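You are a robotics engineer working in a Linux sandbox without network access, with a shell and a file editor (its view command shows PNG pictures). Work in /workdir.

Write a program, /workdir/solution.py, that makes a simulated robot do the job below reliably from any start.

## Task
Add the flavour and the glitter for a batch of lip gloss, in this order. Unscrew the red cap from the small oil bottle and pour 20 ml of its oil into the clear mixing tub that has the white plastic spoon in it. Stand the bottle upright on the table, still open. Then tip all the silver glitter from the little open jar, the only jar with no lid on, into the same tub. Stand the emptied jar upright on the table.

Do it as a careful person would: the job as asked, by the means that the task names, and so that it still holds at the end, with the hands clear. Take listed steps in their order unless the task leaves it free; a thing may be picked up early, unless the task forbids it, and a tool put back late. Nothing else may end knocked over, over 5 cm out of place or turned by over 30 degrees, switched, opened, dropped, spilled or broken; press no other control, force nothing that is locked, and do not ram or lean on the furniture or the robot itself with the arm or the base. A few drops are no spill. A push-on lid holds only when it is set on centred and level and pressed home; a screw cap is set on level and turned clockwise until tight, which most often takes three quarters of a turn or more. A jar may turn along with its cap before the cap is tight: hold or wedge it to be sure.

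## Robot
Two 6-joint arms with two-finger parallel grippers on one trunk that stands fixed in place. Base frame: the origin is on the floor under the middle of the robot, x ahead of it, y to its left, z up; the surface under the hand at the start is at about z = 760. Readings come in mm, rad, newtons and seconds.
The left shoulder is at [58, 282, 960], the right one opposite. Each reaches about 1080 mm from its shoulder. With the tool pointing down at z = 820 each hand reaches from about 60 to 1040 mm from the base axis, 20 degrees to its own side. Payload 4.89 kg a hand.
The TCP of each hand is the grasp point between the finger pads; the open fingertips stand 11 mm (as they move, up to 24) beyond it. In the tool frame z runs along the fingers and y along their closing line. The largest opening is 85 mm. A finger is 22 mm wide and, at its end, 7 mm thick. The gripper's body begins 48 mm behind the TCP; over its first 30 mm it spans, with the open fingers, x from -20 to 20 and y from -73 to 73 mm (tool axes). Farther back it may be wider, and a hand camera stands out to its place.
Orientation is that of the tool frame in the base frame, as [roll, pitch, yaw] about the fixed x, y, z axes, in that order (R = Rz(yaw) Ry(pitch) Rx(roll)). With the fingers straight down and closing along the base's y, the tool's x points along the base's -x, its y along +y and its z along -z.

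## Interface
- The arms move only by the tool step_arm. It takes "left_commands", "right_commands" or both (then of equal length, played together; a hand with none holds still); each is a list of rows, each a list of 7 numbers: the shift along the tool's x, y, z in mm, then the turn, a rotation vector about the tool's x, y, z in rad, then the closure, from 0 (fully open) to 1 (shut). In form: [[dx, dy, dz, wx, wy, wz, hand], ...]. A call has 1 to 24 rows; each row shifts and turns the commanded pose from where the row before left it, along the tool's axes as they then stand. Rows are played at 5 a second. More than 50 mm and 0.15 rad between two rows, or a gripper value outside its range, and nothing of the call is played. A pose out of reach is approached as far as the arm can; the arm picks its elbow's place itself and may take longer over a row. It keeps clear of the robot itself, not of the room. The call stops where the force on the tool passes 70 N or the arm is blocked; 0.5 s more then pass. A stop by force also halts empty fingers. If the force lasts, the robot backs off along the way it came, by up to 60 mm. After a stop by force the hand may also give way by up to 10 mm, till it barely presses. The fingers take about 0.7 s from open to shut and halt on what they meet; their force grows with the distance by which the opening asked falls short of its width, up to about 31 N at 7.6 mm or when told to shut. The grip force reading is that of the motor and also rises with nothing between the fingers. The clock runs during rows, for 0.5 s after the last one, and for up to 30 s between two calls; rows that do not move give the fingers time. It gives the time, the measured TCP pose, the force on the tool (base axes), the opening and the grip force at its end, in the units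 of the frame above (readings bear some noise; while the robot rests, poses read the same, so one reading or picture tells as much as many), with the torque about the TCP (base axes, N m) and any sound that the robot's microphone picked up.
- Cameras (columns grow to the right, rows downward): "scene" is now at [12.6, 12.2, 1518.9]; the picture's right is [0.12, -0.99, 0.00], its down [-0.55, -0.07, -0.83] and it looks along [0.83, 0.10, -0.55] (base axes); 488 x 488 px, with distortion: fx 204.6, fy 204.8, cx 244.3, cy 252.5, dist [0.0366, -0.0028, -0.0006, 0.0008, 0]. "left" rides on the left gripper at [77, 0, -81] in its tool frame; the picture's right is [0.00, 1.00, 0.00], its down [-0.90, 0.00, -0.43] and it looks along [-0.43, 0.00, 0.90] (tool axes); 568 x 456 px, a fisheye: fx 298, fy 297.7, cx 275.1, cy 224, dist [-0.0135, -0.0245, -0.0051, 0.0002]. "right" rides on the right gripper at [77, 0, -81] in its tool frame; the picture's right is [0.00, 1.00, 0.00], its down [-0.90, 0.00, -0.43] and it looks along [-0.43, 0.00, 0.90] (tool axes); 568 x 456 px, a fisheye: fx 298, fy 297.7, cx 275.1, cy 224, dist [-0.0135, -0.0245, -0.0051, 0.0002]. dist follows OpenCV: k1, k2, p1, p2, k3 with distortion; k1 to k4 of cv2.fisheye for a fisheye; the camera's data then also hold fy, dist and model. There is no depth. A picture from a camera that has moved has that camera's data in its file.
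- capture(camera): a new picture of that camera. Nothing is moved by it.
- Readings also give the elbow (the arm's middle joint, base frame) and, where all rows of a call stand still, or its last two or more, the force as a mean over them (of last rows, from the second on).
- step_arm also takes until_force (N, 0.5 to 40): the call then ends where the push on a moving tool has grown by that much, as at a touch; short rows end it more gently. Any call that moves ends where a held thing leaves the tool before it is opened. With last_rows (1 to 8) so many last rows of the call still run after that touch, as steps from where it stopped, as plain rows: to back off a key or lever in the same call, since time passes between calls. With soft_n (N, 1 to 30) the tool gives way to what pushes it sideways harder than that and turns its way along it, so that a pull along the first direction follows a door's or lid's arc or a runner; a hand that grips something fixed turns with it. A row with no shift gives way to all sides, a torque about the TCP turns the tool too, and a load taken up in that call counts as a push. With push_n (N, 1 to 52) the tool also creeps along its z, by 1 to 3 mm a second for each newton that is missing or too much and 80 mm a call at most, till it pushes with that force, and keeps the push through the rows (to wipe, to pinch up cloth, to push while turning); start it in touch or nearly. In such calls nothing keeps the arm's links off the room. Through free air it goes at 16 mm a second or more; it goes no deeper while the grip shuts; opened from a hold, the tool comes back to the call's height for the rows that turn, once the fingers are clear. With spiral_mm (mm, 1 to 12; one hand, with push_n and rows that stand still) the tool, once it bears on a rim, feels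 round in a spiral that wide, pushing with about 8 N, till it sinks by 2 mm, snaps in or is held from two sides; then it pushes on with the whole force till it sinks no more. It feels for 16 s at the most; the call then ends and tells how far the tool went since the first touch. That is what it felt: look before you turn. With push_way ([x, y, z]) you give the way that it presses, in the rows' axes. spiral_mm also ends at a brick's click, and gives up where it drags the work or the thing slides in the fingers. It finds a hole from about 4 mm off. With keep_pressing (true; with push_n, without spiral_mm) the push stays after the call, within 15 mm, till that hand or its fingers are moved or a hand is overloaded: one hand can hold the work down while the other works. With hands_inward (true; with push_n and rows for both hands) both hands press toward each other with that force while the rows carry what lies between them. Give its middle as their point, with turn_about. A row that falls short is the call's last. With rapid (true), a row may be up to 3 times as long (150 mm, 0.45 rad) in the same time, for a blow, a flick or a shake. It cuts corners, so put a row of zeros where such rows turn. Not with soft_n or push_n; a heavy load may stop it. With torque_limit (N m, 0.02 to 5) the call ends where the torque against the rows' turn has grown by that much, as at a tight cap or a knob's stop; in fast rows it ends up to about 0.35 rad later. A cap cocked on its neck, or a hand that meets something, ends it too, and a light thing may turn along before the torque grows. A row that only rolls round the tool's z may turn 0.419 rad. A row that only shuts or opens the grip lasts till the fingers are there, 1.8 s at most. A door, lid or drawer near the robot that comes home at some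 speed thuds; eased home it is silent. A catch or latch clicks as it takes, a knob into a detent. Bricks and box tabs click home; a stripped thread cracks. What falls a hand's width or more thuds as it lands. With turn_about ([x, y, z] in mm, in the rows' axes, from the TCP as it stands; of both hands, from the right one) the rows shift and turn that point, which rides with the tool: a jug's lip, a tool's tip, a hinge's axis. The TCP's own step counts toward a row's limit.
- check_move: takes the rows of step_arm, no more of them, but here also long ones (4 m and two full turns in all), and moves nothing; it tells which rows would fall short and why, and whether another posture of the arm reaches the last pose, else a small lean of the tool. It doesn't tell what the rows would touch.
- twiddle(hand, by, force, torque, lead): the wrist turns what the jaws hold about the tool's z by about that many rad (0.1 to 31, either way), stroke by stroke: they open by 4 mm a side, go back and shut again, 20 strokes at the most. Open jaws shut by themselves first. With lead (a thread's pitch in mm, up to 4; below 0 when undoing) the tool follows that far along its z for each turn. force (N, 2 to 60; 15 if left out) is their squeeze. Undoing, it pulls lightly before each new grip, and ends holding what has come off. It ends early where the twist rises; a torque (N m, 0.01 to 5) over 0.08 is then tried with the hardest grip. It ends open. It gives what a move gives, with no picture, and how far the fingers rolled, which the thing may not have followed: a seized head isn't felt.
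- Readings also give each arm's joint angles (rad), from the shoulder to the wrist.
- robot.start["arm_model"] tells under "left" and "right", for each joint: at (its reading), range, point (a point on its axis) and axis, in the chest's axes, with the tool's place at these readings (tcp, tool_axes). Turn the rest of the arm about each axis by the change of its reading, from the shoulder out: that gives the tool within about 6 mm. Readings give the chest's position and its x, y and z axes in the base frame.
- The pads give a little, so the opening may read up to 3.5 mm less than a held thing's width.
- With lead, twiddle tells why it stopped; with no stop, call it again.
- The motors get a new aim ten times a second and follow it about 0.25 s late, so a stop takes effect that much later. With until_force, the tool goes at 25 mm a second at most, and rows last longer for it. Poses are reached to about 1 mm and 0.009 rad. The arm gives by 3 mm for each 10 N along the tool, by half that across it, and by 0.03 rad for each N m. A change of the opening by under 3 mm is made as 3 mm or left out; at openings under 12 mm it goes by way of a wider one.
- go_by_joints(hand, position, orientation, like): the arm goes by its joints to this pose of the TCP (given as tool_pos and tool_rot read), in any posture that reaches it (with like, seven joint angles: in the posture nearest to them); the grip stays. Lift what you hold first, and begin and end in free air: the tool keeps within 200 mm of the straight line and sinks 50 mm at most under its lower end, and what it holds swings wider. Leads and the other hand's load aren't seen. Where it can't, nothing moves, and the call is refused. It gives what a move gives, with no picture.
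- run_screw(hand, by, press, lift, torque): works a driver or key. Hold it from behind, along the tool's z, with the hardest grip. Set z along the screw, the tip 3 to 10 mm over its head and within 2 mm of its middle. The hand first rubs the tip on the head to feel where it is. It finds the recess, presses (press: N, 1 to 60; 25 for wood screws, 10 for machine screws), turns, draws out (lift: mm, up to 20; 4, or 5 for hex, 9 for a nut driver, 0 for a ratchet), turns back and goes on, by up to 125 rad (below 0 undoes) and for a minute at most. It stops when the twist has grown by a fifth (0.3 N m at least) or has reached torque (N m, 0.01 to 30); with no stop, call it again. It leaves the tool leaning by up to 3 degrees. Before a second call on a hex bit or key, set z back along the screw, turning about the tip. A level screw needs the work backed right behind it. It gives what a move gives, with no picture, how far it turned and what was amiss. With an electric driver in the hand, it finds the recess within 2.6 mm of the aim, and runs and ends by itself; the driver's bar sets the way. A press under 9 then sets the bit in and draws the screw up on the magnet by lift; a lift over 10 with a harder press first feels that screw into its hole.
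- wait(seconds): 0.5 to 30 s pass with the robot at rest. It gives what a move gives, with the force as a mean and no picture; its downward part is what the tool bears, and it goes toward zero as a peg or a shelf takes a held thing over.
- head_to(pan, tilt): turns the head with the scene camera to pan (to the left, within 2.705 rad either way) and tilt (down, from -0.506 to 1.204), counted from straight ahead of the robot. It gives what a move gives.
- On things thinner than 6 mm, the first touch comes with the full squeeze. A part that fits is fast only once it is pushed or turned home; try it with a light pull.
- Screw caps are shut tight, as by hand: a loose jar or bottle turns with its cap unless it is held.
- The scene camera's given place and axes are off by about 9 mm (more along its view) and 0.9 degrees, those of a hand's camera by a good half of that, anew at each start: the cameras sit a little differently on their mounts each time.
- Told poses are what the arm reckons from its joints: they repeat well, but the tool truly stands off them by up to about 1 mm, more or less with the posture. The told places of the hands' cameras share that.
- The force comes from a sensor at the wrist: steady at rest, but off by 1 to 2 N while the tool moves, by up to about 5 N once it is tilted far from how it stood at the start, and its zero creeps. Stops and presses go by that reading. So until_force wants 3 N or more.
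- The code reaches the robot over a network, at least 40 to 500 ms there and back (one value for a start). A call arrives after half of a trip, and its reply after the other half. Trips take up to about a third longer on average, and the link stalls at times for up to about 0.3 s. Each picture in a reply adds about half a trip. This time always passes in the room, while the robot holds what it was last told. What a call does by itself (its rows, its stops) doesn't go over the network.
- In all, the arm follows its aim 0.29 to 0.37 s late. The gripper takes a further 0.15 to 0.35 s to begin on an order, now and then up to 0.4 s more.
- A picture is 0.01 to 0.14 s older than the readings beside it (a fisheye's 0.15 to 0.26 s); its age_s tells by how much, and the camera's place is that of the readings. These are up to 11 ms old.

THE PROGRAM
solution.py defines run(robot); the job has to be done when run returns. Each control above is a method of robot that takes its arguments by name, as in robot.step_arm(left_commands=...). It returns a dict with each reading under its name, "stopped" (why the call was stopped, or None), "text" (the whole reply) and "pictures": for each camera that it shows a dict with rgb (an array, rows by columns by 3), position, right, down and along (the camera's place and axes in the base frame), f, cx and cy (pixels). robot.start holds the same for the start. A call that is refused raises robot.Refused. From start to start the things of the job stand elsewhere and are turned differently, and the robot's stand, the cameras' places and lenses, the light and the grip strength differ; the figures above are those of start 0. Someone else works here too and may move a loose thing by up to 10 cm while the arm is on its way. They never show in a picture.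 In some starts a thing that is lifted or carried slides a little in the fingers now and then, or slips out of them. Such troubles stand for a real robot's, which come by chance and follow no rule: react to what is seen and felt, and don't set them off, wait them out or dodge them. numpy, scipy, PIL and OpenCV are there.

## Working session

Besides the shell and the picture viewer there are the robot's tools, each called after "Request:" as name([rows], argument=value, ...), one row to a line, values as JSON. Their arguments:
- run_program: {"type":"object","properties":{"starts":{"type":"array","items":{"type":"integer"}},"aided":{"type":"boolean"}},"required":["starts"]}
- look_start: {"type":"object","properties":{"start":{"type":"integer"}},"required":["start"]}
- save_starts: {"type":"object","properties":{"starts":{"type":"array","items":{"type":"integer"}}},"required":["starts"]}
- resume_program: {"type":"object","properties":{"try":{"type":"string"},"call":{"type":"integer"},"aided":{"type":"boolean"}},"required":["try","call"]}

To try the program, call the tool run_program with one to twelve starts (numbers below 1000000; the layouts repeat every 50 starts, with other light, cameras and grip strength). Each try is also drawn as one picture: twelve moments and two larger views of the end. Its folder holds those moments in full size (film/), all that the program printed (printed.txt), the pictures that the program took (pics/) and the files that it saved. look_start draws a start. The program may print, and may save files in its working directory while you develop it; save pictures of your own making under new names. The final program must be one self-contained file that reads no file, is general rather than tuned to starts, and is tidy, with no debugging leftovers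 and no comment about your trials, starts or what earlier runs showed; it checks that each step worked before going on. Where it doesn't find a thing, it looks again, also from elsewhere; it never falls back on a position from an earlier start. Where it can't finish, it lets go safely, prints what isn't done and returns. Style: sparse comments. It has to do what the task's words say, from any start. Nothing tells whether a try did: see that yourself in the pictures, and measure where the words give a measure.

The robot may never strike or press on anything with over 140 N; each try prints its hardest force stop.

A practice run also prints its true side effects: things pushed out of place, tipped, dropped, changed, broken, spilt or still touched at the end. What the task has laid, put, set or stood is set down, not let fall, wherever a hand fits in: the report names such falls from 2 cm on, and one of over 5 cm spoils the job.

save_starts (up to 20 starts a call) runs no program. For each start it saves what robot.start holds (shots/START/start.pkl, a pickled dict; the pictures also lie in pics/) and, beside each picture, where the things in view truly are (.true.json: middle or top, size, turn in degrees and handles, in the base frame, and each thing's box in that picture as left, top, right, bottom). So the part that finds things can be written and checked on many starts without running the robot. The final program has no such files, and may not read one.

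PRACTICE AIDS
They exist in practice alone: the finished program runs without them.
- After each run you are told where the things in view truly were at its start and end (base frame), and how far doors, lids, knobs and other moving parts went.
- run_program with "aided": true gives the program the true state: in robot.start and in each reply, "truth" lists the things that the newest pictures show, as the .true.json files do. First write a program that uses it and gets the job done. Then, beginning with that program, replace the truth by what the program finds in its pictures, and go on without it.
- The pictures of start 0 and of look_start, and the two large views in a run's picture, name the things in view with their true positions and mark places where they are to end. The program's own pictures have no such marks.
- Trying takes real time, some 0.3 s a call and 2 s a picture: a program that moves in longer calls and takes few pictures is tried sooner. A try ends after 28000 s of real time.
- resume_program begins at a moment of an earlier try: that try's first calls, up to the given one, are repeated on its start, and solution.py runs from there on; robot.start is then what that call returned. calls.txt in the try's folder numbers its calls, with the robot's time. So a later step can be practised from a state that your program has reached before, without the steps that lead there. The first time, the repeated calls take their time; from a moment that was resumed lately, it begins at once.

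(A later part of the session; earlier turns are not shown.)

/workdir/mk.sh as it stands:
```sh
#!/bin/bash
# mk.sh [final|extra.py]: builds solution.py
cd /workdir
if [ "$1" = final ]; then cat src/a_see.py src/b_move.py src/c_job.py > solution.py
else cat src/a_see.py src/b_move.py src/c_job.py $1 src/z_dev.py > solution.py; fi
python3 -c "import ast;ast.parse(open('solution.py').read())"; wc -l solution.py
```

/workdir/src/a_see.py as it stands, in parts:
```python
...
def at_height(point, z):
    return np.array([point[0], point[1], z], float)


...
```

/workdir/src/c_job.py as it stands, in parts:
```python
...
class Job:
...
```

Request:
run_program(starts=[32,38,5427,6101,6204,6308,6411,6517,6620,6726,6833,6937])

```text
start 32: the program ran to its end; ended at 194 s after 131 calls; force stops 0; side effects: cherry oil tipped; spilled 13 ml or g; cherry oil was dropped, not set down; something was spilt; picture: runs/037_start32/film.png
truly, at the start (base frame, mm): cherry oil bottle middle [688.0, 248.0, 806.0], turned -69.0 degrees; mixing tub middle [860.0, -50.0, 799.0], turned -76.0 degrees; work table top [875.0, -100.0, 760.0], turned -90.0 degrees; glitter jar middle [568.0, 32.0, 776.0], turned 71.0 degrees; lid middle [688.0, 248.0, 849.0], turned -69.0 degrees; lid middle [600.0, -400.0, 764.0], turned -90.0 degrees
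truly, at the end (base frame, mm): cherry oil bottle middle [824.0, 231.0, 778.0], turned -109.0 degrees; mixing tub middle [860.0, -50.0, 799.0], turned -76.0 degrees; work table top [875.0, -100.0, 760.0], turned -90.0 degrees; glitter jar middle [568.0, 32.0, 776.0], turned 71.0 degrees; lid middle [600.0, -400.0, 764.0], turned -90.0 degrees; kitchen scale tare button middle [774.0, 305.0, 779.0], slid to -0.0 (shut 0.0, open 2.0); lid middle [780.0, 600.0, 791.0], turned -87.0 degrees; pigment pouch middle [811.0, -481.0, 763.0], turned -86.0 degrees; glitter jar middle [780.0, 600.0, 776.0], turned -87.0 degrees; pigment pouch middle [808.0, -588.0, 763.0], turned -93.0 degrees; lid middle [890.0, 560.0, 849.0], turned -81.0 degrees; red pouch zip middle [852.0, -478.0, 763.0], turned to -0.0 degrees (shut 0.0, open 70.0); kitchen scale middle [860.0, 360.0, 769.0], turned -90.0 degrees; lid middle [795.0, 670.0, 791.0], turned -93.0 degrees; vanilla oil bottle middle [890.0, 560.0, 806.0], turned -81.0 degrees; glitter jar middle [795.0, 670.0, 776.0], turned -93.0 degrees
truly, parts that move: kitchen scale tare button slides from 0 (shut) to 2 (open) mm: -0 at the start, -0 to -0 on the way, -0 at the end; blue pouch zip turns from 0 (shut) to 70 (open) degrees: -0 at the start, -0 to -0 on the way, -0 at the end; red pouch zip turns from 0 (shut) to 70 (open) degrees: -0 at the start, -0 to -0 on the way, -0 at the end; purple pouch zip turns from 0 (shut) to 70 (open) degrees: -0 at the start, -0 to -0 on the way, -0 at the end
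Trying again: the bottle slipped out of the fingers.
Stopped: the bottle can't be found. Not done: pour 20 ml of oil, stand the bottle on the table, tip in the glitter, stand the jar on the table.
t 193.8 weights 50 50 tilt None

start 38: the program ran to its end; ended at 331 s after 211 calls; force stops 0; side effects: none; picture: runs/037_start38/film.png
truly, at the start (base frame, mm): cherry oil bottle middle [581.0, 157.0, 806.0], turned 22.0 degrees; mixing tub middle [910.0, 50.0, 799.0], turned -76.0 degrees; work table top [925.0, 0.0, 760.0], turned -90.0 degrees; glitter jar middle [743.0, 88.0, 776.0], turned 0.0 degrees; lid middle [581.0, 157.0, 849.0], turned 22.0 degrees
truly, at the end (base frame, mm): cherry oil bottle middle [651.0, 279.0, 806.0], turned 45.0 degrees; mixing tub middle [910.0, 50.0, 799.0], turned -76.0 degrees; work table top [925.0, 0.0, 760.0], turned -90.0 degrees; glitter jar middle [712.0, -33.0, 776.0], turned -21.0 degrees; lid middle [650.0, -300.0, 764.0], turned -90.0 degrees; kitchen scale tare button middle [824.0, 405.0, 779.0], slid to -0.0 (shut 0.0, open 2.0); pigment pouch middle [858.0, -488.0, 763.0], turned -93.0 degrees; pigment pouch middle [861.0, -381.0, 763.0], turned -86.0 degrees; kitchen scale middle [910.0, 460.0, 769.0], turned -90.0 degrees; purple pouch zip middle [900.0, -490.0, 763.0], turned to -0.0 degrees (shut 0.0, open 70.0)
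truly, parts that move: kitchen scale tare button slides from 0 (shut) to 2 (open) mm: -0 at the start, -0 to -0 on the way, -0 at the end; blue pouch zip turns from 0 (shut) to 70 (open) degrees: -0 at the start, -0 to -0 on the way, -0 at the end; purple pouch zip turns from 0 (shut) to 70 (open) degrees: -0 at the start, -0 to -0 on the way, -0 at the end; red pouch zip turns from 0 (shut) to 70 (open) degrees: -0 at the start, -0 to -0 on the way, -0 at the end; alcohol spray trigger turns from 0 (shut) to 20 (open) degrees: -0 at the start, -0 to -0 on the way, -0 at the end; oil pump slides from 0 (shut) to 13 (open) mm: -0 at the start, -0 to -0 on the way, -0 at the end
Trying again: the bottle slipped out of the fingers.
Oil poured: 19 g by the scale, about 21 ml.
Done.
t 330.6 weights 51 32 tilt 92.61290322580646

start 5427: the program ran to its end; ended at 321 s after 187 calls; force stops 0; side effects: none; picture: runs/037_start5427/film.png
truly, at the start (base frame, mm): cherry oil bottle middle [694.0, 336.0, 806.0], turned 10.0 degrees; mixing tub middle [960.0, -50.0, 799.0], turned -76.0 degrees; work table top [975.0, -100.0, 760.0], turned -90.0 degrees; glitter jar middle [673.0, 14.0, 776.0], turned -23.0 degrees; lid middle [694.0, 336.0, 849.0], turned 10.0 degrees; kitchen scale tare button middle [874.0, 305.0, 779.0], slid to -0.0 (shut 0.0, open 2.0)
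truly, at the end (base frame, mm): cherry oil bottle middle [652.0, 278.0, 806.0], turned -1.0 degrees; mixing tub middle [960.0, -50.0, 799.0], turned -76.0 degrees; work table top [975.0, -100.0, 760.0], turned -90.0 degrees; glitter jar middle [728.0, -23.0, 776.0], turned -29.0 degrees; lid middle [700.0, -400.0, 764.0], turned -90.0 degrees; kitchen scale tare button middle [874.0, 305.0, 779.0], slid to -0.0 (shut 0.0, open 2.0); lid middle [880.0, 600.0, 791.0], turned -87.0 degrees
truly, parts that move: kitchen scale tare button slides from 0 (shut) to 2 (open) mm: -0 at the start, -0 to -0 on the way, -0 at the end; blue pouch zip turns from 0 (shut) to 70 (open) degrees: -0 at the start, -0 to -0 on the way, -0 at the end; red pouch zip turns from 0 (shut) to 70 (open) degrees: -0 at the start, -0 to -0 on the way, -0 at the end; oil pump slides from 0 (shut) to 13 (open) mm: -0 at the start, -0 to -0 on the way, -0 at the end; purple pouch zip turns from 0 (shut) to 70 (open) degrees: -0 at the start, -0 to -0 on the way, -0 at the end
Oil poured: 19 g by the scale, about 21 ml.
Done.
t 320.6 weights 50 31 tilt 93.3

start 6101: the program ran to its end; ended at 344 s after 174 calls; force stops 0; side effects: none; picture: runs/037_start6101/film.png
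truly, at the start (base frame, mm): cherry oil bottle middle [753.0, -6.0, 806.0], turned 82.0 degrees; mixing tub middle [910.0, 50.0, 799.0], turned -76.0 degrees; work table top [925.0, 0.0, 760.0], turned -90.0 degrees; glitter jar middle [677.0, -68.0, 776.0], turned 121.0 degrees
truly, at the end (base frame, mm): cherry oil bottle middle [651.0, 278.0, 806.0], turned 112.0 degrees; mixing tub middle [910.0, 50.0, 799.0], turned -76.0 degrees; work table top [925.0, 0.0, 760.0], turned -90.0 degrees; glitter jar middle [621.0, -83.0, 776.0], turned 125.0 degrees; lid middle [650.0, -300.0, 764.0], turned -90.0 degrees; kitchen scale tare button middle [824.0, 405.0, 779.0], slid to -0.0 (shut 0.0, open 2.0); pigment pouch middle [858.0, -488.0, 763.0], turned -93.0 degrees; pigment pouch middle [861.0, -381.0, 763.0], turned -86.0 degrees; kitchen scale middle [910.0, 460.0, 769.0], turned -90.0 degrees; purple pouch zip middle [900.0, -490.0, 763.0], turned to -0.0 degrees (shut 0.0, open 70.0)
truly, parts that move: kitchen scale tare button slides from 0 (shut) to 2 (open) mm: -0 at the start, -0 to -0 on the way, -0 at the end; blue pouch zip turns from 0 (shut) to 70 (open) degrees: -0 at the start, -0 to -0 on the way, -0 at the end; purple pouch zip turns from 0 (shut) to 70 (open) degrees: -0 at the start, -0 to -0 on the way, -0 at the end; red pouch zip turns from 0 (shut) to 70 (open) degrees: -0 at the start, -0 to -0 on the way, -0 at the end; alcohol spray trigger turns from 0 (shut) to 20 (open) degrees: -0 at the start, -0 to -0 on the way, -0 at the end; oil pump slides from 0 (shut) to 13 (open) mm: -0 at the start, -0 to -0 on the way, -0 at the end
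Oil poured: 18 g by the scale, about 20 ml.
Done.
t 344.2 weights 52 34 tilt 91.96774193548387

start 6204: the program ran to its end; ended at 439 s after 280 calls; force stops 0; side effects: none; picture: runs/037_start6204/film.png
truly, at the start (base frame, mm): cherry oil bottle middle [647.0, 87.0, 806.0], turned -174.0 degrees; mixing tub middle [910.0, 0.0, 799.0], turned -76.0 degrees; work table top [925.0, -50.0, 760.0], turned -90.0 degrees; glitter jar middle [752.0, 16.0, 776.0], turned -23.0 degrees; lid middle [647.0, 87.0, 849.0], turned -174.0 degrees; lid middle [650.0, -350.0, 764.0], turned -90.0 degrees
truly, at the end (base frame, mm): cherry oil bottle middle [650.0, 278.0, 806.0], turned -149.0 degrees; mixing tub middle [910.0, 0.0, 799.0], turned -76.0 degrees; work table top [925.0, -50.0, 760.0], turned -90.0 degrees; glitter jar middle [658.0, -106.0, 776.0], turned 34.0 degrees; lid middle [650.0, -350.0, 764.0], turned -90.0 degrees; kitchen scale tare button middle [824.0, 355.0, 779.0], slid to -0.0 (shut 0.0, open 2.0); pigment pouch middle [861.0, -431.0, 763.0], turned -86.0 degrees; pigment pouch middle [858.0, -538.0, 763.0], turned -93.0 degrees; glitter jar middle [830.0, 650.0, 776.0], turned -87.0 degrees; red pouch zip middle [903.0, -428.0, 763.0], turned to -0.0 degrees (shut 0.0, open 70.0); kitchen scale middle [910.0, 410.0, 769.0], turned -90.0 degrees
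truly, parts that move: kitchen scale tare button slides from 0 (shut) to 2 (open) mm: -0 at the start, -0 to -0 on the way, -0 at the end; blue pouch zip turns from 0 (shut) to 70 (open) degrees: -0 at the start, -0 to -0 on the way, -0 at the end; red pouch zip turns from 0 (shut) to 70 (open) degrees: -0 at the start, -0 to -0 on the way, -0 at the end; purple pouch zip turns from 0 (shut) to 70 (open) degrees: -0 at the start, -0 to -0 on the way, -0 at the end; alcohol spray trigger turns from 0 (shut) to 20 (open) degrees: -0 at the start, -0 to -0 on the way, -0 at the end; oil pump slides from 0 (shut) to 13 (open) mm: -0 at the start, -0 to -0 on the way, -0 at the end
Oil poured: 20 g by the scale, about 22 ml.
Trying again: the jar slipped out of the fingers.
Trying again: the right hand's hold gave way.
Trying again: the jar slipped out of the fingers.
Done.
t 439.3 weights 51 31 tilt 92.61290322580646

start 6308: the program ran to its end; ended at 286 s after 172 calls; force stops 0; side effects: none; picture: runs/037_start6308/film.png
truly, at the start (base frame, mm): cherry oil bottle middle [770.0, 231.0, 806.0], turned -132.0 degrees; mixing tub middle [960.0, 0.0, 799.0], turned -76.0 degrees; work table top [975.0, -50.0, 760.0], turned -90.0 degrees; glitter jar middle [604.0, 13.0, 776.0], turned 78.0 degrees; lid middle [770.0, 231.0, 849.0], turned -132.0 degrees
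truly, at the end (base frame, mm): cherry oil bottle middle [651.0, 278.0, 806.0], turned -137.0 degrees; mixing tub middle [960.0, 0.0, 799.0], turned -76.0 degrees; work table top [975.0, -50.0, 760.0], turned -90.0 degrees; glitter jar middle [656.0, -40.0, 776.0], turned 73.0 degrees; lid middle [700.0, -350.0, 764.0], turned -90.0 degrees; kitchen scale tare button middle [874.0, 355.0, 779.0], slid to -0.0 (shut 0.0, open 2.0); pigment pouch middle [911.0, -431.0, 763.0], turned -86.0 degrees
truly, parts that move: kitchen scale tare button slides from 0 (shut) to 2 (open) mm: -0 at the start, -0 to -0 on the way, -0 at the end; blue pouch zip turns from 0 (shut) to 70 (open) degrees: -0 at the start, -0 to -0 on the way, -0 at the end; red pouch zip turns from 0 (shut) to 70 (open) degrees: -0 at the start, -0 to -0 on the way, -0 at the end; purple pouch zip turns from 0 (shut) to 70 (open) degrees: -0 at the start, -0 to -0 on the way, -0 at the end; oil pump slides from 0 (shut) to 13 (open) mm: -0 at the start, -0 to -0 on the way, -0 at the end
Oil poured: 19 g by the scale, about 21 ml.
Done.
t 286.0 weights 49 30 tilt 94.05

start 6411: the program ran to its end; ended at 279 s after 187 calls; force stops 0; side effects: none; picture: runs/037_start6411/film.png
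truly, at the start (base frame, mm): cherry oil bottle middle [695.0, 348.0, 806.0], turned -141.0 degrees; mixing tub middle [910.0, 0.0, 799.0], turned -76.0 degrees; work table top [925.0, -50.0, 760.0], turned -90.0 degrees; glitter jar middle [737.0, 88.0, 776.0], turned 134.0 degrees; lid middle [695.0, 348.0, 849.0], turned -141.0 degrees; kitchen scale tare button middle [824.0, 355.0, 779.0], slid to -0.0 (shut 0.0, open 2.0); lid middle [650.0, -350.0, 764.0], turned -90.0 degrees
truly, at the end (base frame, mm): cherry oil bottle middle [653.0, 278.0, 806.0], turned -155.0 degrees; mixing tub middle [910.0, 0.0, 799.0], turned -76.0 degrees; work table top [925.0, -50.0, 760.0], turned -90.0 degrees; glitter jar middle [753.0, 140.0, 776.0], turned 120.0 degrees; lid middle [650.0, -350.0, 764.0], turned -90.0 degrees; kitchen scale tare button middle [824.0, 355.0, 779.0], slid to -0.0 (shut 0.0, open 2.0); pigment pouch middle [861.0, -431.0, 763.0], turned -86.0 degrees; pigment pouch middle [858.0, -538.0, 763.0], turned -93.0 degrees; kitchen scale middle [910.0, 410.0, 769.0], turned -90.0 degrees; red pouch zip middle [903.0, -428.0, 763.0], turned to -0.0 degrees (shut 0.0, open 70.0)
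truly, parts that move: kitchen scale tare button slides from 0 (shut) to 2 (open) mm: -0 at the start, -0 to -0 on the way, -0 at the end; blue pouch zip turns from 0 (shut) to 70 (open) degrees: -0 at the start, -0 to -0 on the way, -0 at the end; red pouch zip turns from 0 (shut) to 70 (open) degrees: -0 at the start, -0 to -0 on the way, -0 at the end; purple pouch zip turns from 0 (shut) to 70 (open) degrees: -0 at the start, -0 to -0 on the way, -0 at the end; alcohol spray trigger turns from 0 (shut) to 20 (open) degrees: -0 at the start, -0 to -0 on the way, -0 at the end; oil pump slides from 0 (shut) to 13 (open) mm: -0 at the start, -0 to -0 on the way, -0 at the end
Oil poured: 19 g by the scale, about 21 ml.
Done.
t 278.5 weights 49 30 tilt 94.05

start 6517: the program ran to its end; ended at 266 s after 172 calls; force stops 0; side effects: none; picture: runs/037_start6517/film.png
truly, at the start (base frame, mm): cherry oil bottle middle [648.0, 45.0, 806.0], turned -161.0 degrees; mixing tub middle [910.0, 0.0, 799.0], turned -76.0 degrees; work table top [925.0, -50.0, 760.0], turned -90.0 degrees; glitter jar middle [717.0, -108.0, 776.0], turned 29.0 degrees; lid middle [648.0, 45.0, 849.0], turned -161.0 degrees; lid middle [650.0, -350.0, 764.0], turned -90.0 degrees
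truly, at the end (base frame, mm): cherry oil bottle middle [650.0, 277.0, 806.0], turned -153.0 degrees; mixing tub middle [910.0, 0.0, 799.0], turned -76.0 degrees; work table top [925.0, -50.0, 760.0], turned -90.0 degrees; glitter jar middle [657.0, -99.0, 776.0], turned 32.0 degrees; lid middle [650.0, -350.0, 764.0], turned -90.0 degrees; kitchen scale tare button middle [824.0, 355.0, 779.0], slid to -0.0 (shut 0.0, open 2.0); pigment pouch middle [861.0, -431.0, 763.0], turned -86.0 degrees; pigment pouch middle [858.0, -538.0, 763.0], turned -93.0 degrees; glitter jar middle [830.0, 650.0, 776.0], turned -87.0 degrees; red pouch zip middle [902.0, -428.0, 763.0], turned to -0.0 degrees (shut 0.0, open 70.0); kitchen scale middle [910.0, 410.0, 769.0], turned -90.0 degrees
truly, parts that move: kitchen scale tare button slides from 0 (shut) to 2 (open) mm: -0 at the start, -0 to -0 on the way, -0 at the end; blue pouch zip turns from 0 (shut) to 70 (open) degrees: -0 at the start, -0 to -0 on the way, -0 at the end; red pouch zip turns from 0 (shut) to 70 (open) degrees: -0 at the start, -0 to -0 on the way, -0 at the end; purple pouch zip turns from 0 (shut) to 70 (open) degrees: -0 at the start, -0 to -0 on the way, -0 at the end; alcohol spray trigger turns from 0 (shut) to 20 (open) degrees: -0 at the start, -0 to -0 on the way, -0 at the end; oil pump slides from 0 (shut) to 13 (open) mm: -0 at the start, -0 to -0 on the way, -0 at the end
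Oil poured: 19 g by the scale, about 21 ml.
Done.
t 265.5 weights 51 32 tilt 92.61290322580646

start 6620: the program ran to its end; ended at 280 s after 172 calls; force stops 0; side effects: none; picture: runs/037_start6620/film.png
truly, at the start (base frame, mm): cherry oil bottle middle [728.0, 376.0, 806.0], turned 12.0 degrees; mixing tub middle [910.0, 0.0, 799.0], turned -76.0 degrees; work table top [925.0, -50.0, 760.0], turned -90.0 degrees; glitter jar middle [733.0, -51.0, 776.0], turned -165.0 degrees; lid middle [728.0, 376.0, 849.0], turned 12.0 degrees
truly, at the end (base frame, mm): cherry oil bottle middle [651.0, 278.0, 806.0], turned -1.0 degrees; mixing tub middle [910.0, 0.0, 799.0], turned -76.0 degrees; work table top [925.0, -50.0, 760.0], turned -90.0 degrees; glitter jar middle [675.0, -75.0, 776.0], turned -163.0 degrees; lid middle [650.0, -350.0, 764.0], turned -90.0 degrees; kitchen scale tare button middle [824.0, 355.0, 779.0], slid to -0.0 (shut 0.0, open 2.0); pigment pouch middle [861.0, -431.0, 763.0], turned -86.0 degrees; pigment pouch middle [858.0, -538.0, 763.0], turned -93.0 degrees; glitter jar middle [830.0, 650.0, 776.0], turned -87.0 degrees; kitchen scale middle [910.0, 410.0, 769.0], turned -90.0 degrees; red pouch zip middle [902.0, -428.0, 763.0], turned to -0.0 degrees (shut 0.0, open 70.0)
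truly, parts that move: kitchen scale tare button slides from 0 (shut) to 2 (open) mm: -0 at the start, -0 to -0 on the way, -0 at the end; blue pouch zip turns from 0 (shut) to 70 (open) degrees: -0 at the start, -0 to -0 on the way, -0 at the end; red pouch zip turns from 0 (shut) to 70 (open) degrees: -0 at the start, -0 to -0 on the way, -0 at the end; purple pouch zip turns from 0 (shut) to 70 (open) degrees: -0 at the start, -0 to -0 on the way, -0 at the end; alcohol spray trigger turns from 0 (shut) to 20 (open) degrees: -0 at the start, -0 to -0 on the way, -0 at the end; oil pump slides from 0 (shut) to 13 (open) mm: -0 at the start, -0 to -0 on the way, -0 at the end
Oil poured: 19 g by the scale, about 21 ml.
Done.
t 280.1 weights 50 31 tilt 93.3

start 6726: the program ran to its end; ended at 315 s after 172 calls; force stops 0; side effects: none; picture: runs/037_start6726/film.png
truly, at the start (base frame, mm): cherry oil bottle middle [727.0, 300.0, 806.0], turned 88.0 degrees; mixing tub middle [910.0, 0.0, 799.0], turned -76.0 degrees; work table top [925.0, -50.0, 760.0], turned -90.0 degrees; glitter jar middle [708.0, -44.0, 776.0], turned 132.0 degrees; lid middle [650.0, -350.0, 764.0], turned -90.0 degrees; lid middle [727.0, 300.0, 849.0], turned 88.0 degrees
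truly, at the end (base frame, mm): cherry oil bottle middle [652.0, 277.0, 806.0], turned 77.0 degrees; mixing tub middle [910.0, 0.0, 799.0], turned -76.0 degrees; work table top [925.0, -50.0, 760.0], turned -90.0 degrees; glitter jar middle [659.0, -63.0, 776.0], turned 133.0 degrees; lid middle [650.0, -350.0, 764.0], turned -90.0 degrees; kitchen scale tare button middle [824.0, 355.0, 779.0], slid to -0.0 (shut 0.0, open 2.0); pigment pouch middle [861.0, -431.0, 763.0], turned -86.0 degrees; pigment pouch middle [858.0, -538.0, 763.0], turned -93.0 degrees; red pouch zip middle [903.0, -428.0, 763.0], turned to -0.0 degrees (shut 0.0, open 70.0); kitchen scale middle [910.0, 410.0, 769.0], turned -90.0 degrees
truly, parts that move: kitchen scale tare button slides from 0 (shut) to 2 (open) mm: -0 at the start, -0 to -0 on the way, -0 at the end; blue pouch zip turns from 0 (shut) to 70 (open) degrees: -0 at the start, -0 to -0 on the way, -0 at the end; red pouch zip turns from 0 (shut) to 70 (open) degrees: -0 at the start, -0 to -0 on the way, -0 at the end; purple pouch zip turns from 0 (shut) to 70 (open) degrees: -0 at the start, -0 to -0 on the way, -0 at the end; alcohol spray trigger turns from 0 (shut) to 20 (open) degrees: -0 at the start, -0 to -0 on the way, -0 at the end; oil pump slides from 0 (shut) to 13 (open) mm: -0 at the start, -0 to -0 on the way, -0 at the end
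Oil poured: 19 g by the scale, about 21 ml.
Done.
t 314.7 weights 50 31 tilt 93.3

start 6833: the program ran to its end; ended at 521 s after 311 calls; force stops 0; side effects: none; picture: runs/037_start6833/film.png
truly, at the start (base frame, mm): cherry oil bottle middle [567.0, -106.0, 806.0], turned 99.0 degrees; mixing tub middle [910.0, -50.0, 799.0], turned -76.0 degrees; work table top [925.0, -100.0, 760.0], turned -90.0 degrees; glitter jar middle [552.0, -330.0, 776.0], turned -90.0 degrees; lid middle [567.0, -106.0, 849.0], turned 99.0 degrees; lid middle [650.0, -400.0, 764.0], turned -90.0 degrees
truly, at the end (base frame, mm): cherry oil bottle middle [654.0, 278.0, 806.0], turned 122.0 degrees; mixing tub middle [910.0, -50.0, 799.0], turned -76.0 degrees; work table top [925.0, -100.0, 760.0], turned -90.0 degrees; glitter jar middle [663.0, -226.0, 776.0], turned -83.0 degrees; lid middle [650.0, -400.0, 764.0], turned -90.0 degrees; kitchen scale tare button middle [824.0, 305.0, 779.0], slid to -0.0 (shut 0.0, open 2.0); lid middle [830.0, 600.0, 791.0], turned -87.0 degrees; pigment pouch middle [861.0, -481.0, 763.0], turned -86.0 degrees; glitter jar middle [830.0, 600.0, 776.0], turned -87.0 degrees; pigment pouch middle [858.0, -588.0, 763.0], turned -93.0 degrees; lid middle [940.0, 560.0, 849.0], turned -81.0 degrees; red pouch zip middle [903.0, -478.0, 763.0], turned to -0.0 degrees (shut 0.0, open 70.0)
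truly, parts that move: kitchen scale tare button slides from 0 (shut) to 2 (open) mm: -0 at the start, -0 to -0 on the way, -0 at the end; blue pouch zip turns from 0 (shut) to 70 (open) degrees: -0 at the start, -0 to -0 on the way, -0 at the end; red pouch zip turns from 0 (shut) to 70 (open) degrees: -0 at the start, -0 to -0 on the way, -0 at the end; purple pouch zip turns from 0 (shut) to 70 (open) degrees: -0 at the start, -0 to -0 on the way, -0 at the end; oil pump slides from 0 (shut) to 13 (open) mm: -0 at the start, -0 to -0 on the way, -0 at the end
Oil poured: 18 g by the scale, about 20 ml.
Trying again: the jar slipped out of the fingers.
Trying again: the jar slipped out of the fingers.
Done.
t 521.4 weights 50 32 tilt 93.3

start 6937: the program ran to its end; ended at 281 s after 172 calls; force stops 0; side effects: none; picture: runs/037_start6937/film.png
truly, at the start (base frame, mm): cherry oil bottle middle [570.0, 84.0, 806.0], turned -9.0 degrees; mixing tub middle [860.0, 0.0, 799.0], turned -76.0 degrees; glitter jar middle [699.0, -177.0, 776.0], turned -130.0 degrees; lid middle [600.0, -350.0, 764.0], turned -90.0 degrees; lid middle [570.0, 84.0, 849.0], turned -9.0 degrees; pigment pouch middle [811.0, -431.0, 763.0], turned -86.0 degrees
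truly, at the end (base frame, mm): cherry oil bottle middle [653.0, 277.0, 806.0], turned 2.0 degrees; mixing tub middle [860.0, 0.0, 799.0], turned -76.0 degrees; work table top [875.0, -50.0, 760.0], turned -90.0 degrees; glitter jar middle [612.0, -155.0, 776.0], turned -126.0 degrees; lid middle [600.0, -350.0, 764.0], turned -90.0 degrees; kitchen scale tare button middle [774.0, 355.0, 779.0], slid to -0.0 (shut 0.0, open 2.0); pigment pouch middle [811.0, -431.0, 763.0], turned -86.0 degrees; pigment pouch middle [808.0, -538.0, 763.0], turned -93.0 degrees; lid middle [780.0, 650.0, 791.0], turned -87.0 degrees; red pouch zip middle [852.0, -428.0, 763.0], turned to -0.0 degrees (shut 0.0, open 70.0); kitchen scale middle [860.0, 410.0, 769.0], turned -90.0 degrees; glitter jar middle [780.0, 650.0, 776.0], turned -87.0 degrees; purple pouch zip middle [850.0, -540.0, 763.0], turned to -0.0 degrees (shut 0.0, open 70.0); lid middle [890.0, 610.0, 849.0], turned -81.0 degrees
truly, parts that move: kitchen scale tare button slides from 0 (shut) to 2 (open) mm: -0 at the start, -0 to -0 on the way, -0 at the end; blue pouch zip turns from 0 (shut) to 70 (open) degrees: -0 at the start, -0 to -0 on the way, -0 at the end; red pouch zip turns from 0 (shut) to 70 (open) degrees: -0 at the start, -0 to -0 on the way, -0 at the end; purple pouch zip turns from 0 (shut) to 70 (open) degrees: -0 at the start, -0 to -0 on the way, -0 at the end; alcohol spray trigger turns from 0 (shut) to 20 (open) degrees: -0 at the start, -0 to -0 on the way, -0 at the end; oil pump slides from 0 (shut) to 13 (open) mm: -0 at the start, -0 to -0 on the way, -0 at the end
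Oil poured: 19 g by the scale, about 21 ml.
Done.
t 280.5 weights 52 33 tilt 91.96774193548387
```

```bash
cd /workdir; grep -n -E "pour_oil" runs/037_start32/log.txt | cut -c1-200 | head -60; grep -n "fit_held" runs/037_start32/log.txt | cut -c1-200
```

```text
101:129.3 l pour_oil>weigh>take>move n4 [649.2, 218.0, 835.3] w34.4 F[-1.8, -1.1, -1.4] 
102:  PIC 17 left pour_oil>weigh>take>check_hold {}
104:132.3 l pour_oil>weigh>travel n7 [624.5, 222.5, 930.1] w34.4 F[-1.5, -2.5, -1.0] 
105:  PIC 18 left pour_oil>weigh {}
107:136.5 l pour_oil>weigh>stand>hover>travel n14 [861.7, 360.2, 873.3] w34.4 F[-2.4, -2.4, -0.3] 
108:  PIC 19 left pour_oil>weigh>stand>hover>check_hold {}
110:138.4 l pour_oil>weigh>stand>move n2 [860.1, 361.0, 848.4] w34.4 F[-1.7, -3.0, -0.4] 
111:141.9 l pour_oil>weigh>stand>touch_down>move n21 [861.4, 361.2, 823.1] w34.4 F[-2.0, -2.3, 0.2] stopped in row 13 (left hand): the force on the tool changed by as much as was asked; the commanded 
112:143.7 l pour_oil>weigh>release>grip n1 [861.4, 361.2, 823.0] w85.3 F[-2.4, -2.4, -0.8] 
113:145.6 l pour_oil>weigh>release>move n5 [727.2, 372.7, 863.5] w85.3 F[-2.3, -1.8, -0.7] 
114:  PIC 20 left pour_oil>weigh>release {}
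119:147.6 l pour_oil>come_over_tub>take>grasp>close_in>move n1 [727.4, 372.4, 863.2] w85.3 F[-1.8, -2.3, -0.1] 
120:  PIC 21 left pour_oil>come_over_tub>take>grasp>close_in {}
122:149.7 l pour_oil>come_over_tub>take>grasp>close_in>move n4 [814.0, 364.5, 838.2] w85.3 F[-2.1, -2.4, -0.5] 
123:  PIC 22 left pour_oil>come_over_tub>take>grasp>close_in {}
125:151.5 l pour_oil>come_over_tub>take>grasp>close_in>move n2 [860.9, 363.0, 822.2] w85.3 F[-2.9, -2.0, -0.1] 
126:  PIC 23 left pour_oil>come_over_tub>take>grasp>close_in {}
128:154.5 l pour_oil>come_over_tub>take>grasp>grip n1 [861.4, 362.1, 822.2] w34.4 F[-2.8, -2.3, -0.2] 
129:156.2 l pour_oil>come_over_tub>take>move n4 [861.3, 362.2, 852.8] w34.4 F[-2.3, -1.9, -1.3] 
130:  PIC 24 left pour_oil>come_over_tub>take>check_hold {}
132:159.2 r pour_oil>come_over_tub>watch_tub>look_at>travel n5 [765.7, -213.6, 990.8] w85.3 F[-0.1, 2.3, 1.2] 
133:  PIC 25 right pour_oil>come_over_tub>watch_tub>look_at {}
135:163.1 l pour_oil>come_over_tub>travel n21 [860.4, 170.7, 936.2] w8.8 F[-1.9, -2.3, -0.4] stopped in row 13 (left hand): the held thing left the tool; the commanded pose is now the measured one
136:165.0 l pour_oil>come_over_tub>take>grasp>grip n1 [860.1, 170.4, 936.3] w84.8 F[-1.8, -1.9, -0.1] 
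137:167.8 l pour_oil>come_over_tub>take>grasp>close_in>travel n8 [727.8, 370.5, 863.8] w84.8 F[-2.1, -1.8, -0.4] 
138:  PIC 26 left pour_oil>come_over_tub>take>grasp>close_in {}
140:169.4 l pour_oil>come_over_tub>take>grasp>close_in>move n1 [728.3, 371.7, 863.7] w84.8 F[-2.3, -1.9, -0.8] 
141:171.9 l pour_oil>come_over_tub>take>grasp>close_in>search>look_at>travel n7 [670.2, 374.6, 1008.0] w84.8 F[-1.3, -1.5, 0.4] 
142:  PIC 27 left pour_oil>come_over_tub>take>grasp>close_in>search>look_at {}
144:174.3 l pour_oil>come_over_tub>take>grasp>close_in>search>look_at>travel n4 [681.7, 293.7, 1008.5] w84.8 F[-1.9, -1.1, -0.5] 
145:  PIC 28 left pour_oil>come_over_tub>take>grasp>close_in>search>look_at {}
147:177.5 l pour_oil>come_over_tub>take>grasp>close_in>search>look_at>travel n7 [694.4, 455.8, 1007.2] w84.8 F[-1.1, -0.4, 0.2] 
148:  PIC 29 left pour_oil>come_over_tub>take>grasp>close_in>search>look_at {}
150:180.1 l pour_oil>come_over_tub>take>grasp>close_in>search>look_at>travel n5 [670.7, 504.8, 1008.1] w84.8 F[-1.7, -1.3, -0.3] 
151:  PIC 30 left pour_oil>come_over_tub>take>grasp>close_in>search>look_at {}
153:182.9 l pour_oil>come_over_tub>take>grasp>close_in>search>look_at>travel n6 [676.9, 243.5, 1006.8] w84.8 F[-1.1, -1.0, -0.3] 
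154:  PIC 31 left pour_oil>come_over_tub>take>grasp>close_in>search>look_at {}
156:185.7 l pour_oil>come_over_tub>take>grasp>close_in>search>look_at>travel n5 [520.2, 379.8, 1007.7] w84.8 F[-0.8, -1.2, -0.1] 
157:  PIC 32 left pour_oil>come_over_tub>take>grasp>close_in>search>look_at {}
159:188.8 l pour_oil>come_over_tub>take>grasp>close_in>search>look_at>travel n6 [790.0, 373.9, 1007.5] w84.8 F[-1.6, -1.2, 0.1] 
160:  PIC 33 left pour_oil>come_over_tub>take>grasp>close_in>search>look_at {}
48:     = fit_held (array([688.761, 248.623, 885.811]), array([-0.001, -0.005,  1.   ]))
51:     = fit_held (array([649.144, 217.96 , 906.353]), array([-0.004,  0.003,  1.   ]))
103:     = fit_held (array([649.362, 218.593, 869.018]), array([ 0.006, -0.002,  1.   ]))
109:     = fit_held (array([861.44 , 360.435, 907.153]), array([-0.008,  0.   ,  1.   ]))
131:     = fit_held (array([860.697, 362.599, 888.116]), array([0.013, 0.   , 1.   ]))
```

View /workdir/runs/037_start32/film.png

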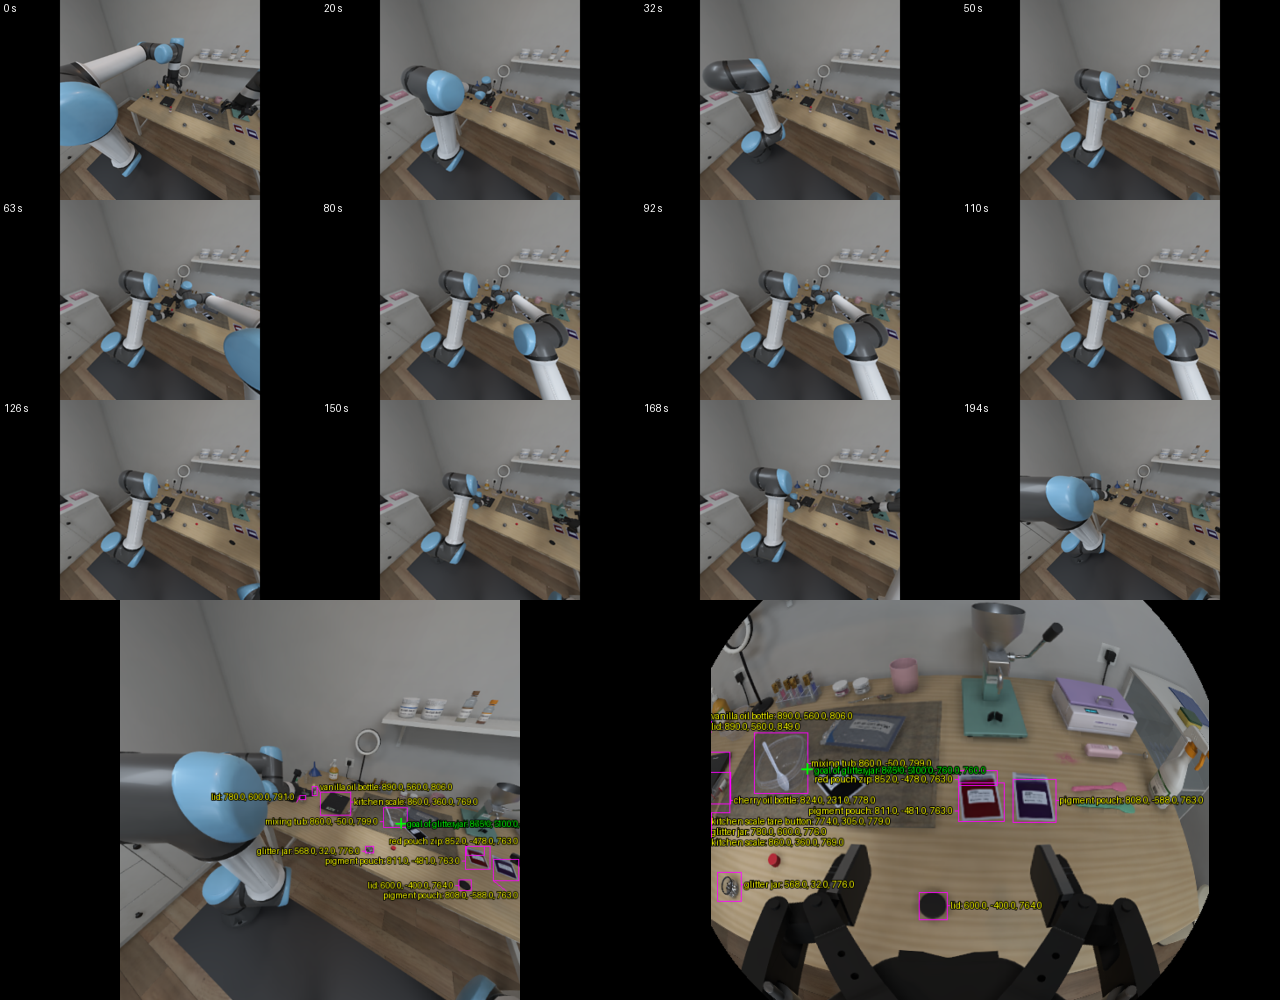

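```bash
cd /workdir && for d in runs/02[2-8]_* runs/030_* runs/037_*; do [ -f $d/log.txt ] || continue; grep -H -E "left the tool" $d/log.txt | sed -E 's/runs\///; s/\/log.txt//; s/F\[.*\] stopped in/ /; s/\(.*//' ; done | cut -c1-170
```

```text
022_start1122:202.1 r pour_glitter>come_over_tub>travel n10 [683.2, -74.2, 930.2] w0.0   row 5 
022_start314:227.5 r pour_glitter>come_over_tub>travel n12 [570.6, 47.9, 928.4] w6.4   row 5 
022_start617:150.2 l pour_oil>come_over_tub>travel n14 [912.6, 378.7, 929.5] w0.0   row 4 
022_start718:197.1 r pour_glitter>come_over_tub>travel n11 [638.9, 33.9, 927.8] w0.0   row 5 
022_start718:208.7 r pour_glitter>come_over_tub>travel n11 [639.6, 38.9, 922.4] w0.0   row 4 
022_start920:131.8 l pour_oil>come_over_tub>travel n13 [910.9, 363.0, 929.9] w5.9   row 5 
023_start251:45.4 l uncap>hold_for_opening>stand>hover>travel n11 [741.2, 14.2, 930.5] w0.0   row 4 
024_start1262:114.7 l pour_oil>weigh>travel n6 [642.3, 236.0, 929.6] w0.0   row 4 
024_start1374:119.5 l pour_oil>weigh>travel n6 [655.0, 228.8, 930.0] w0.0   row 4 
024_start1879:116.0 l pour_oil>weigh>travel n6 [624.4, 319.5, 930.2] w0.0   row 6 
027_start5123:249.9 r pour_glitter>come_over_tub>travel n23 [620.5, -238.4, 925.0] w16.7   row 5 
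027_start5427:290.1 r pour_glitter>hover>travel n20 [622.1, 28.0, 829.6] w29.9   row 20 
030_start920:243.0 IN[ 66 -74  47]t82 r pour_glitter>_call2 n22 [908.2, -16.2, 909.4] w40.5   row 14 
037_start32:163.1 l pour_oil>come_over_tub>travel n21 [860.4, 170.7, 936.2] w8.8   row 13 
037_start38:161.2 l pour_oil>come_over_tub>travel n21 [912.1, 436.7, 931.0] w0.0   row 6 
037_start6204:290.8 r stand_jar>put_down>stand>touch_down>move n22 [695.4, -59.9, 812.1] w0.0   row 1 
037_start6204:293.0 r stand_jar>put_down>take>recover_jar>sight_fallen_jar>move n3 [694.8, -60.1, 900.5] w0.0   row 3 
037_start6204:325.7 r stand_jar>put_down>stand>hover>travel n11 [657.5, -84.7, 904.9] w0.0   row 9 
037_start6833:311.2 r stand_jar>put_down>stand>move n2 [651.1, -287.3, 830.5] w0.0   row 1 
037_start6833:412.1 r stand_jar>put_down>stand>hover>travel n11 [656.6, -261.7, 930.1] w0.0   row 6 
```

```bash
cd /workdir && for s in 38 6204 6833; do echo == $s; grep -v -E "^  PIC|^     = (find_cap|find_collar|find_tub|find_disp|solve|read)" runs/037_start$s/log.txt | grep -n -E -B2 -A3 "left the tool| w[0-9]\.[0-9] " | cut -c1-190 | head -50; done
```

```text
== 38
79-     = fit_held (array([910.971, 459.691, 888.876]), array([ 0.013, -0.004,  1.   ]))
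80-158.6 r pour_oil>come_over_tub>watch_tub>look_at>travel n6 [805.5, -147.9, 954.4] w85.1 F[-0.4, -3.1, 3.0] 
81:161.2 l pour_oil>come_over_tub>travel n21 [912.1, 436.7, 931.0] w0.0 F[4.7, 0.0, -0.7] stopped in row 6 (left hand): the held thing left the tool; the commanded pose is now the measured o
82-163.1 l pour_oil>come_over_tub>take>grasp>grip n1 [912.1, 436.5, 930.9] w85.1 F[4.9, 0.3, -0.7] 
83-165.3 l pour_oil>come_over_tub>take>grasp>close_in>travel n5 [778.3, 454.0, 864.0] w85.1 F[5.1, -0.2, -1.2] 
84-167.4 l pour_oil>come_over_tub>take>grasp>close_in>move n4 [870.6, 461.4, 838.0] w85.1 F[4.6, -0.5, -0.8] 
== 6204
144-     = glitter_share 0.0
145-289.7 r stand_jar>put_down>stand>move n2 [695.0, -60.3, 811.6] w37.4 F[1.9, 0.1, 2.8] 
146:290.8 r stand_jar>put_down>stand>touch_down>move n22 [695.4, -59.9, 812.1] w0.0 F[1.5, 0.5, 6.4] stopped in row 1 (right hand): the held thing left the tool; the commanded pose is now th
147-291.8 l stand_jar>put_down>take>recover_jar>park>travel n1 [560.4, 430.2, 1049.5] w85.0 F[-3.1, -1.3, -0.7] 
148:293.0 r stand_jar>put_down>take>recover_jar>sight_fallen_jar>move n3 [694.8, -60.1, 900.5] w0.0 F[1.7, -0.2, 2.2] stopped in row 3 (right hand): the held thing left the tool; the command
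149-294.2 l stand_jar>put_down>take>recover_jar>sight_fallen_jar>move>wait n0 [560.3, 430.1, 1049.7] w85.0 F[-3.5, -1.2, -0.8] 
150-295.2 l stand_jar>put_down>take>recover_jar>park>travel n1 [560.2, 430.1, 1049.7] w85.0 F[-3.5, -1.3, -0.7] 
151:296.2 r stand_jar>put_down>take>recover_jar>sight_fallen_jar>move n1 [695.0, -60.4, 930.2] w0.0 F[1.6, 0.3, 3.0] 
152-298.0 r stand_jar>put_down>take>recover_jar>sight_fallen_jar>grip n1 [694.9, -60.4, 930.2] w85.0 F[1.4, 0.6, 2.9] 
153-299.9 r stand_jar>put_down>take>recover_jar>sight_fallen_jar>search>look_at>travel n5 [527.0, -154.9, 990.5] w85.0 F[1.1, 0.2, 1.4] 
154-302.0 r stand_jar>put_down>take>recover_jar>sight_fallen_jar>search>look_at>travel n4 [582.6, -217.2, 990.6] w85.0 F[1.8, 0.6, 1.6] 
--
166-322.7 r stand_jar>put_down>take>move n4 [689.0, -65.9, 811.9] w40.2 F[1.4, 0.0, 2.1] 
167-     = fit_held (array([693.964, -63.677, 814.318]), array([-0.001,  0.001,  1.   ]))
168:325.7 r stand_jar>put_down>stand>hover>travel n11 [657.5, -84.7, 904.9] w0.0 F[1.2, -0.2, 2.7] stopped in row 9 (right hand): the held thing left the tool; the commanded pose is now the 
169-326.7 l stand_jar>put_down>take>recover_jar>park>travel n1 [560.0, 429.6, 1049.8] w85.0 F[-2.9, -1.0, -0.9] 
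170:327.7 r stand_jar>put_down>take>recover_jar>sight_fallen_jar>move n1 [657.3, -84.9, 929.5] w0.0 F[2.0, -0.1, 2.4] 
171-329.6 r stand_jar>put_down>take>recover_jar>sight_fallen_jar>grip n1 [657.3, -84.9, 929.9] w85.0 F[1.4, 0.0, 2.1] 
172-331.6 r stand_jar>put_down>take>recover_jar>sight_fallen_jar>search>look_at>travel n5 [489.6, -178.6, 988.8] w85.0 F[1.7, 0.5, 1.7] 
173-333.7 r stand_jar>put_down>take>recover_jar>sight_fallen_jar>search>look_at>travel n4 [544.8, -241.7, 991.0] w85.0 F[1.2, -0.3, 1.8] 
== 6833
139-     = fit_held None
140-     = glitter_share 0.0
141:311.2 r stand_jar>put_down>stand>move n2 [651.1, -287.3, 830.5] w0.0 F[1.5, 0.4, -3.0] stopped in row 1 (right hand): the held thing left the tool; the commanded pose is now the measured
142-312.3 l stand_jar>put_down>take>recover_jar>park>travel n1 [559.6, 430.6, 1049.8] w84.7 F[-0.3, 2.2, -1.5] 
143:313.7 r stand_jar>put_down>take>recover_jar>sight_fallen_jar>move n3 [651.1, -287.2, 930.4] w0.0 F[1.4, 0.8, -3.2] 
144-315.6 r stand_jar>put_down>take>recover_jar>sight_fallen_jar>grip n1 [651.1, -287.0, 930.3] w85.2 F[1.6, 0.3, -3.1] 
145-317.8 r stand_jar>put_down>take>recover_jar>sight_fallen_jar>search>look_at>travel n5 [462.5, -329.8, 989.8] w85.2 F[1.5, 0.1, -2.1] 
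146-320.1 r stand_jar>put_down>take>recover_jar>sight_fallen_jar>search>look_at>travel n4 [498.7, -404.7, 990.4] w85.2 F[0.7, 0.0, -2.2] 
--
183-409.4 r stand_jar>put_down>take>move n4 [657.2, -272.1, 812.4] w40.8 F[1.6, 0.5, -2.9] 
184-     = fit_held (array([ 662.691, -271.996,  812.941]), array([ 0., -0.,  1.]))
185:412.1 r stand_jar>put_down>stand>hover>travel n11 [656.6, -261.7, 930.1] w0.0 F[1.7, 0.7, -3.3] stopped in row 6 (right hand): the held thing left the tool; the commanded pose is now the
186-413.2 l stand_jar>put_down>take>recover_jar>park>travel n1 [559.7, 430.3, 1049.6] w84.7 F[-0.1, 2.5, -1.2] 
187:414.2 r stand_jar>put_down>take>recover_jar>sight_fallen_jar>move n1 [656.5, -261.5, 930.1] w0.0 F[1.4, 0.2, -3.1] 
188-416.1 r stand_jar>put_down>take>recover_jar>sight_fallen_jar>grip n1 [656.5, -261.5, 930.1] w85.2 F[1.1, 0.4, -2.7] 
189-418.2 r stand_jar>put_down>take>recover_jar>sight_fallen_jar>search>look_at>travel n5 [471.0, -311.0, 990.1] w85.2 F[1.3, 0.2, -2.2] 
190-420.5 r stand_jar>put_down>take>recover_jar>sight_fallen_jar>search>look_at>travel n4 [507.7, -385.0, 990.4] w85.2 F[0.3, -0.3, -1.2] 
```

```bash
cd /workdir && ls runs | head -30; ls runs/010*; cat runs/010*/printed.txt | head -40; grep -rl -i "spilled" runs/0[01]* --include=*.txt | head
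```

```text
002_start1
004_start0
005_start0
006_start0
007_start0
008_start0
009_start0
010_start0
011_start1
011_start14
011_start15
011_start19
012_start14
012_start16
012_start2
012_start6
013_start16
013_start2
013_start6
014_start0
014_start10
014_start11
014_start12
014_start13
014_start17
014_start3
014_start4
014_start5
014_start7
014_start8
calls.txt
d0_scale.pkl
d0_scale.png
d10_scale.pkl
d10_scale.png
d1_scale.pkl
d1_scale.png
d2_scale.pkl
d2_scale.png
d3_scale.pkl
d3_scale.png
d4_scale.pkl
d4_scale.png
d5_scale.pkl
d5_scale.png
d6_scale.pkl
d6_scale.png
d7_scale.pkl
d7_scale.png
d8_scale.pkl
d8_scale.png
d9_scale.pkl
d9_scale.png
e0_0.pkl
e0_0.png
e1_0.pkl
e1_0.png
e2_0.pkl
e2_0.png
e3_0.pkl
e3_0.png
e4_0.pkl
e4_0.png
e5_0.pkl
e5_0.png
e6_0.pkl
e6_0.png
e7_0.pkl
e7_0.png
e8_0.pkl
e8_0.png
e9_0.pkl
e9_0.png
film
film.png
g0.pkl
g0.png
g1.pkl
g1.png
g2.pkl
g2.png
g3.pkl
g3.png
h045.pkl
h045.png
h060.pkl
h060.png
h075.pkl
h075.png
h090.pkl
h090.png
h105.pkl
h105.png
h120.pkl
h120.png
h135.pkl
h135.png
i045.pkl
i045.png
i060.pkl
i060.png
i075.pkl
i075.png
i090.pkl
i090.png
i105.pkl
i105.png
i120.pkl
i120.png
i135.pkl
i135.png
pics
printed.txt
solution.py
joints left [626.8, 251.4, 1026.1] [-0.077, 0.056, 0.0, 2.03, 0.201, -1.246, -0.101] 4.1
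grip left 35.3 30.8
grip right 36.7 0.1
grip right 24.4 31.1
grip right 36.4 0.1
grip right 24.1 31.0
grip right 36.4 0.0
grip right 24.4 31.6
grip right 36.4 0.0
grip right 24.4 30.3
grip right 36.4 0.0
grip right 24.4 30.9
grip right 36.4 0.1
grip right 24.4 30.9
STOP step_arm stopped in row 6 (right hand): the force on the tool changed by as much as was asked; the commanded pose now lies on the row's line, as far along as the tool got
move right [ 560.3 -180.   783.8] err [0.3 0.  8.8] [-0.002 -0.003  0.002] [0.202, 0.485, 0.0, 1.995, 2.478, 1.569, 0.637] [-0.1, 0.0, -0.1] [] 83.4
grip right 42.3 0.2
joints right [650.3, -200.1, 999.9] [-0.168, 0.243, 0.0, 1.967, 0.374, -0.724, -0.202] 90.5
grip right 85.1 0.0
grip left 85.1 0.0
d0 [921.0, 461.0, 824.0] 0
grip left 35.3 30.6
tilt 83 20 83.01470057006189 83
grip left 85.1 0.2
d1 [917.0, 460.0, 824.0] 0
grip left 34.4 30.4
tilt 85 20 84.8675651509805 84
grip left 85.1 0.2
d2 [917.0, 460.0, 824.0] 0
grip left 34.4 30.4
tilt 87 4 86.81588170556397 87
grip left 85.1 0.0
d3 [916.0, 460.0, 824.0] 0
grip left 34.4 30.6
tilt 87 20 87.05110385885887 87
grip left 84.8 0.0
d4 [920.0, 460.0, 824.0] 0
grip left 34.4 30.4
tilt 89 20 88.99521086031874 89
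grip left 85.1 0.0
```

```bash
cd /workdir && cat > x_spill.py <<'EOF'

_survey = Job.survey
def _fake_survey(self):
    _survey(self)
    fake = at_height([740.0, 60.0], self.tub[2])
    self.tub = fake
    globals()['find_tub'] = lambda view, area=None: fake.copy()
Job.survey = _fake_survey
Job.pour_glitter = Job.stand_jar = lambda self: None
EOF
./mk.sh x_spill.py
```

```text
1341 solution.py
```

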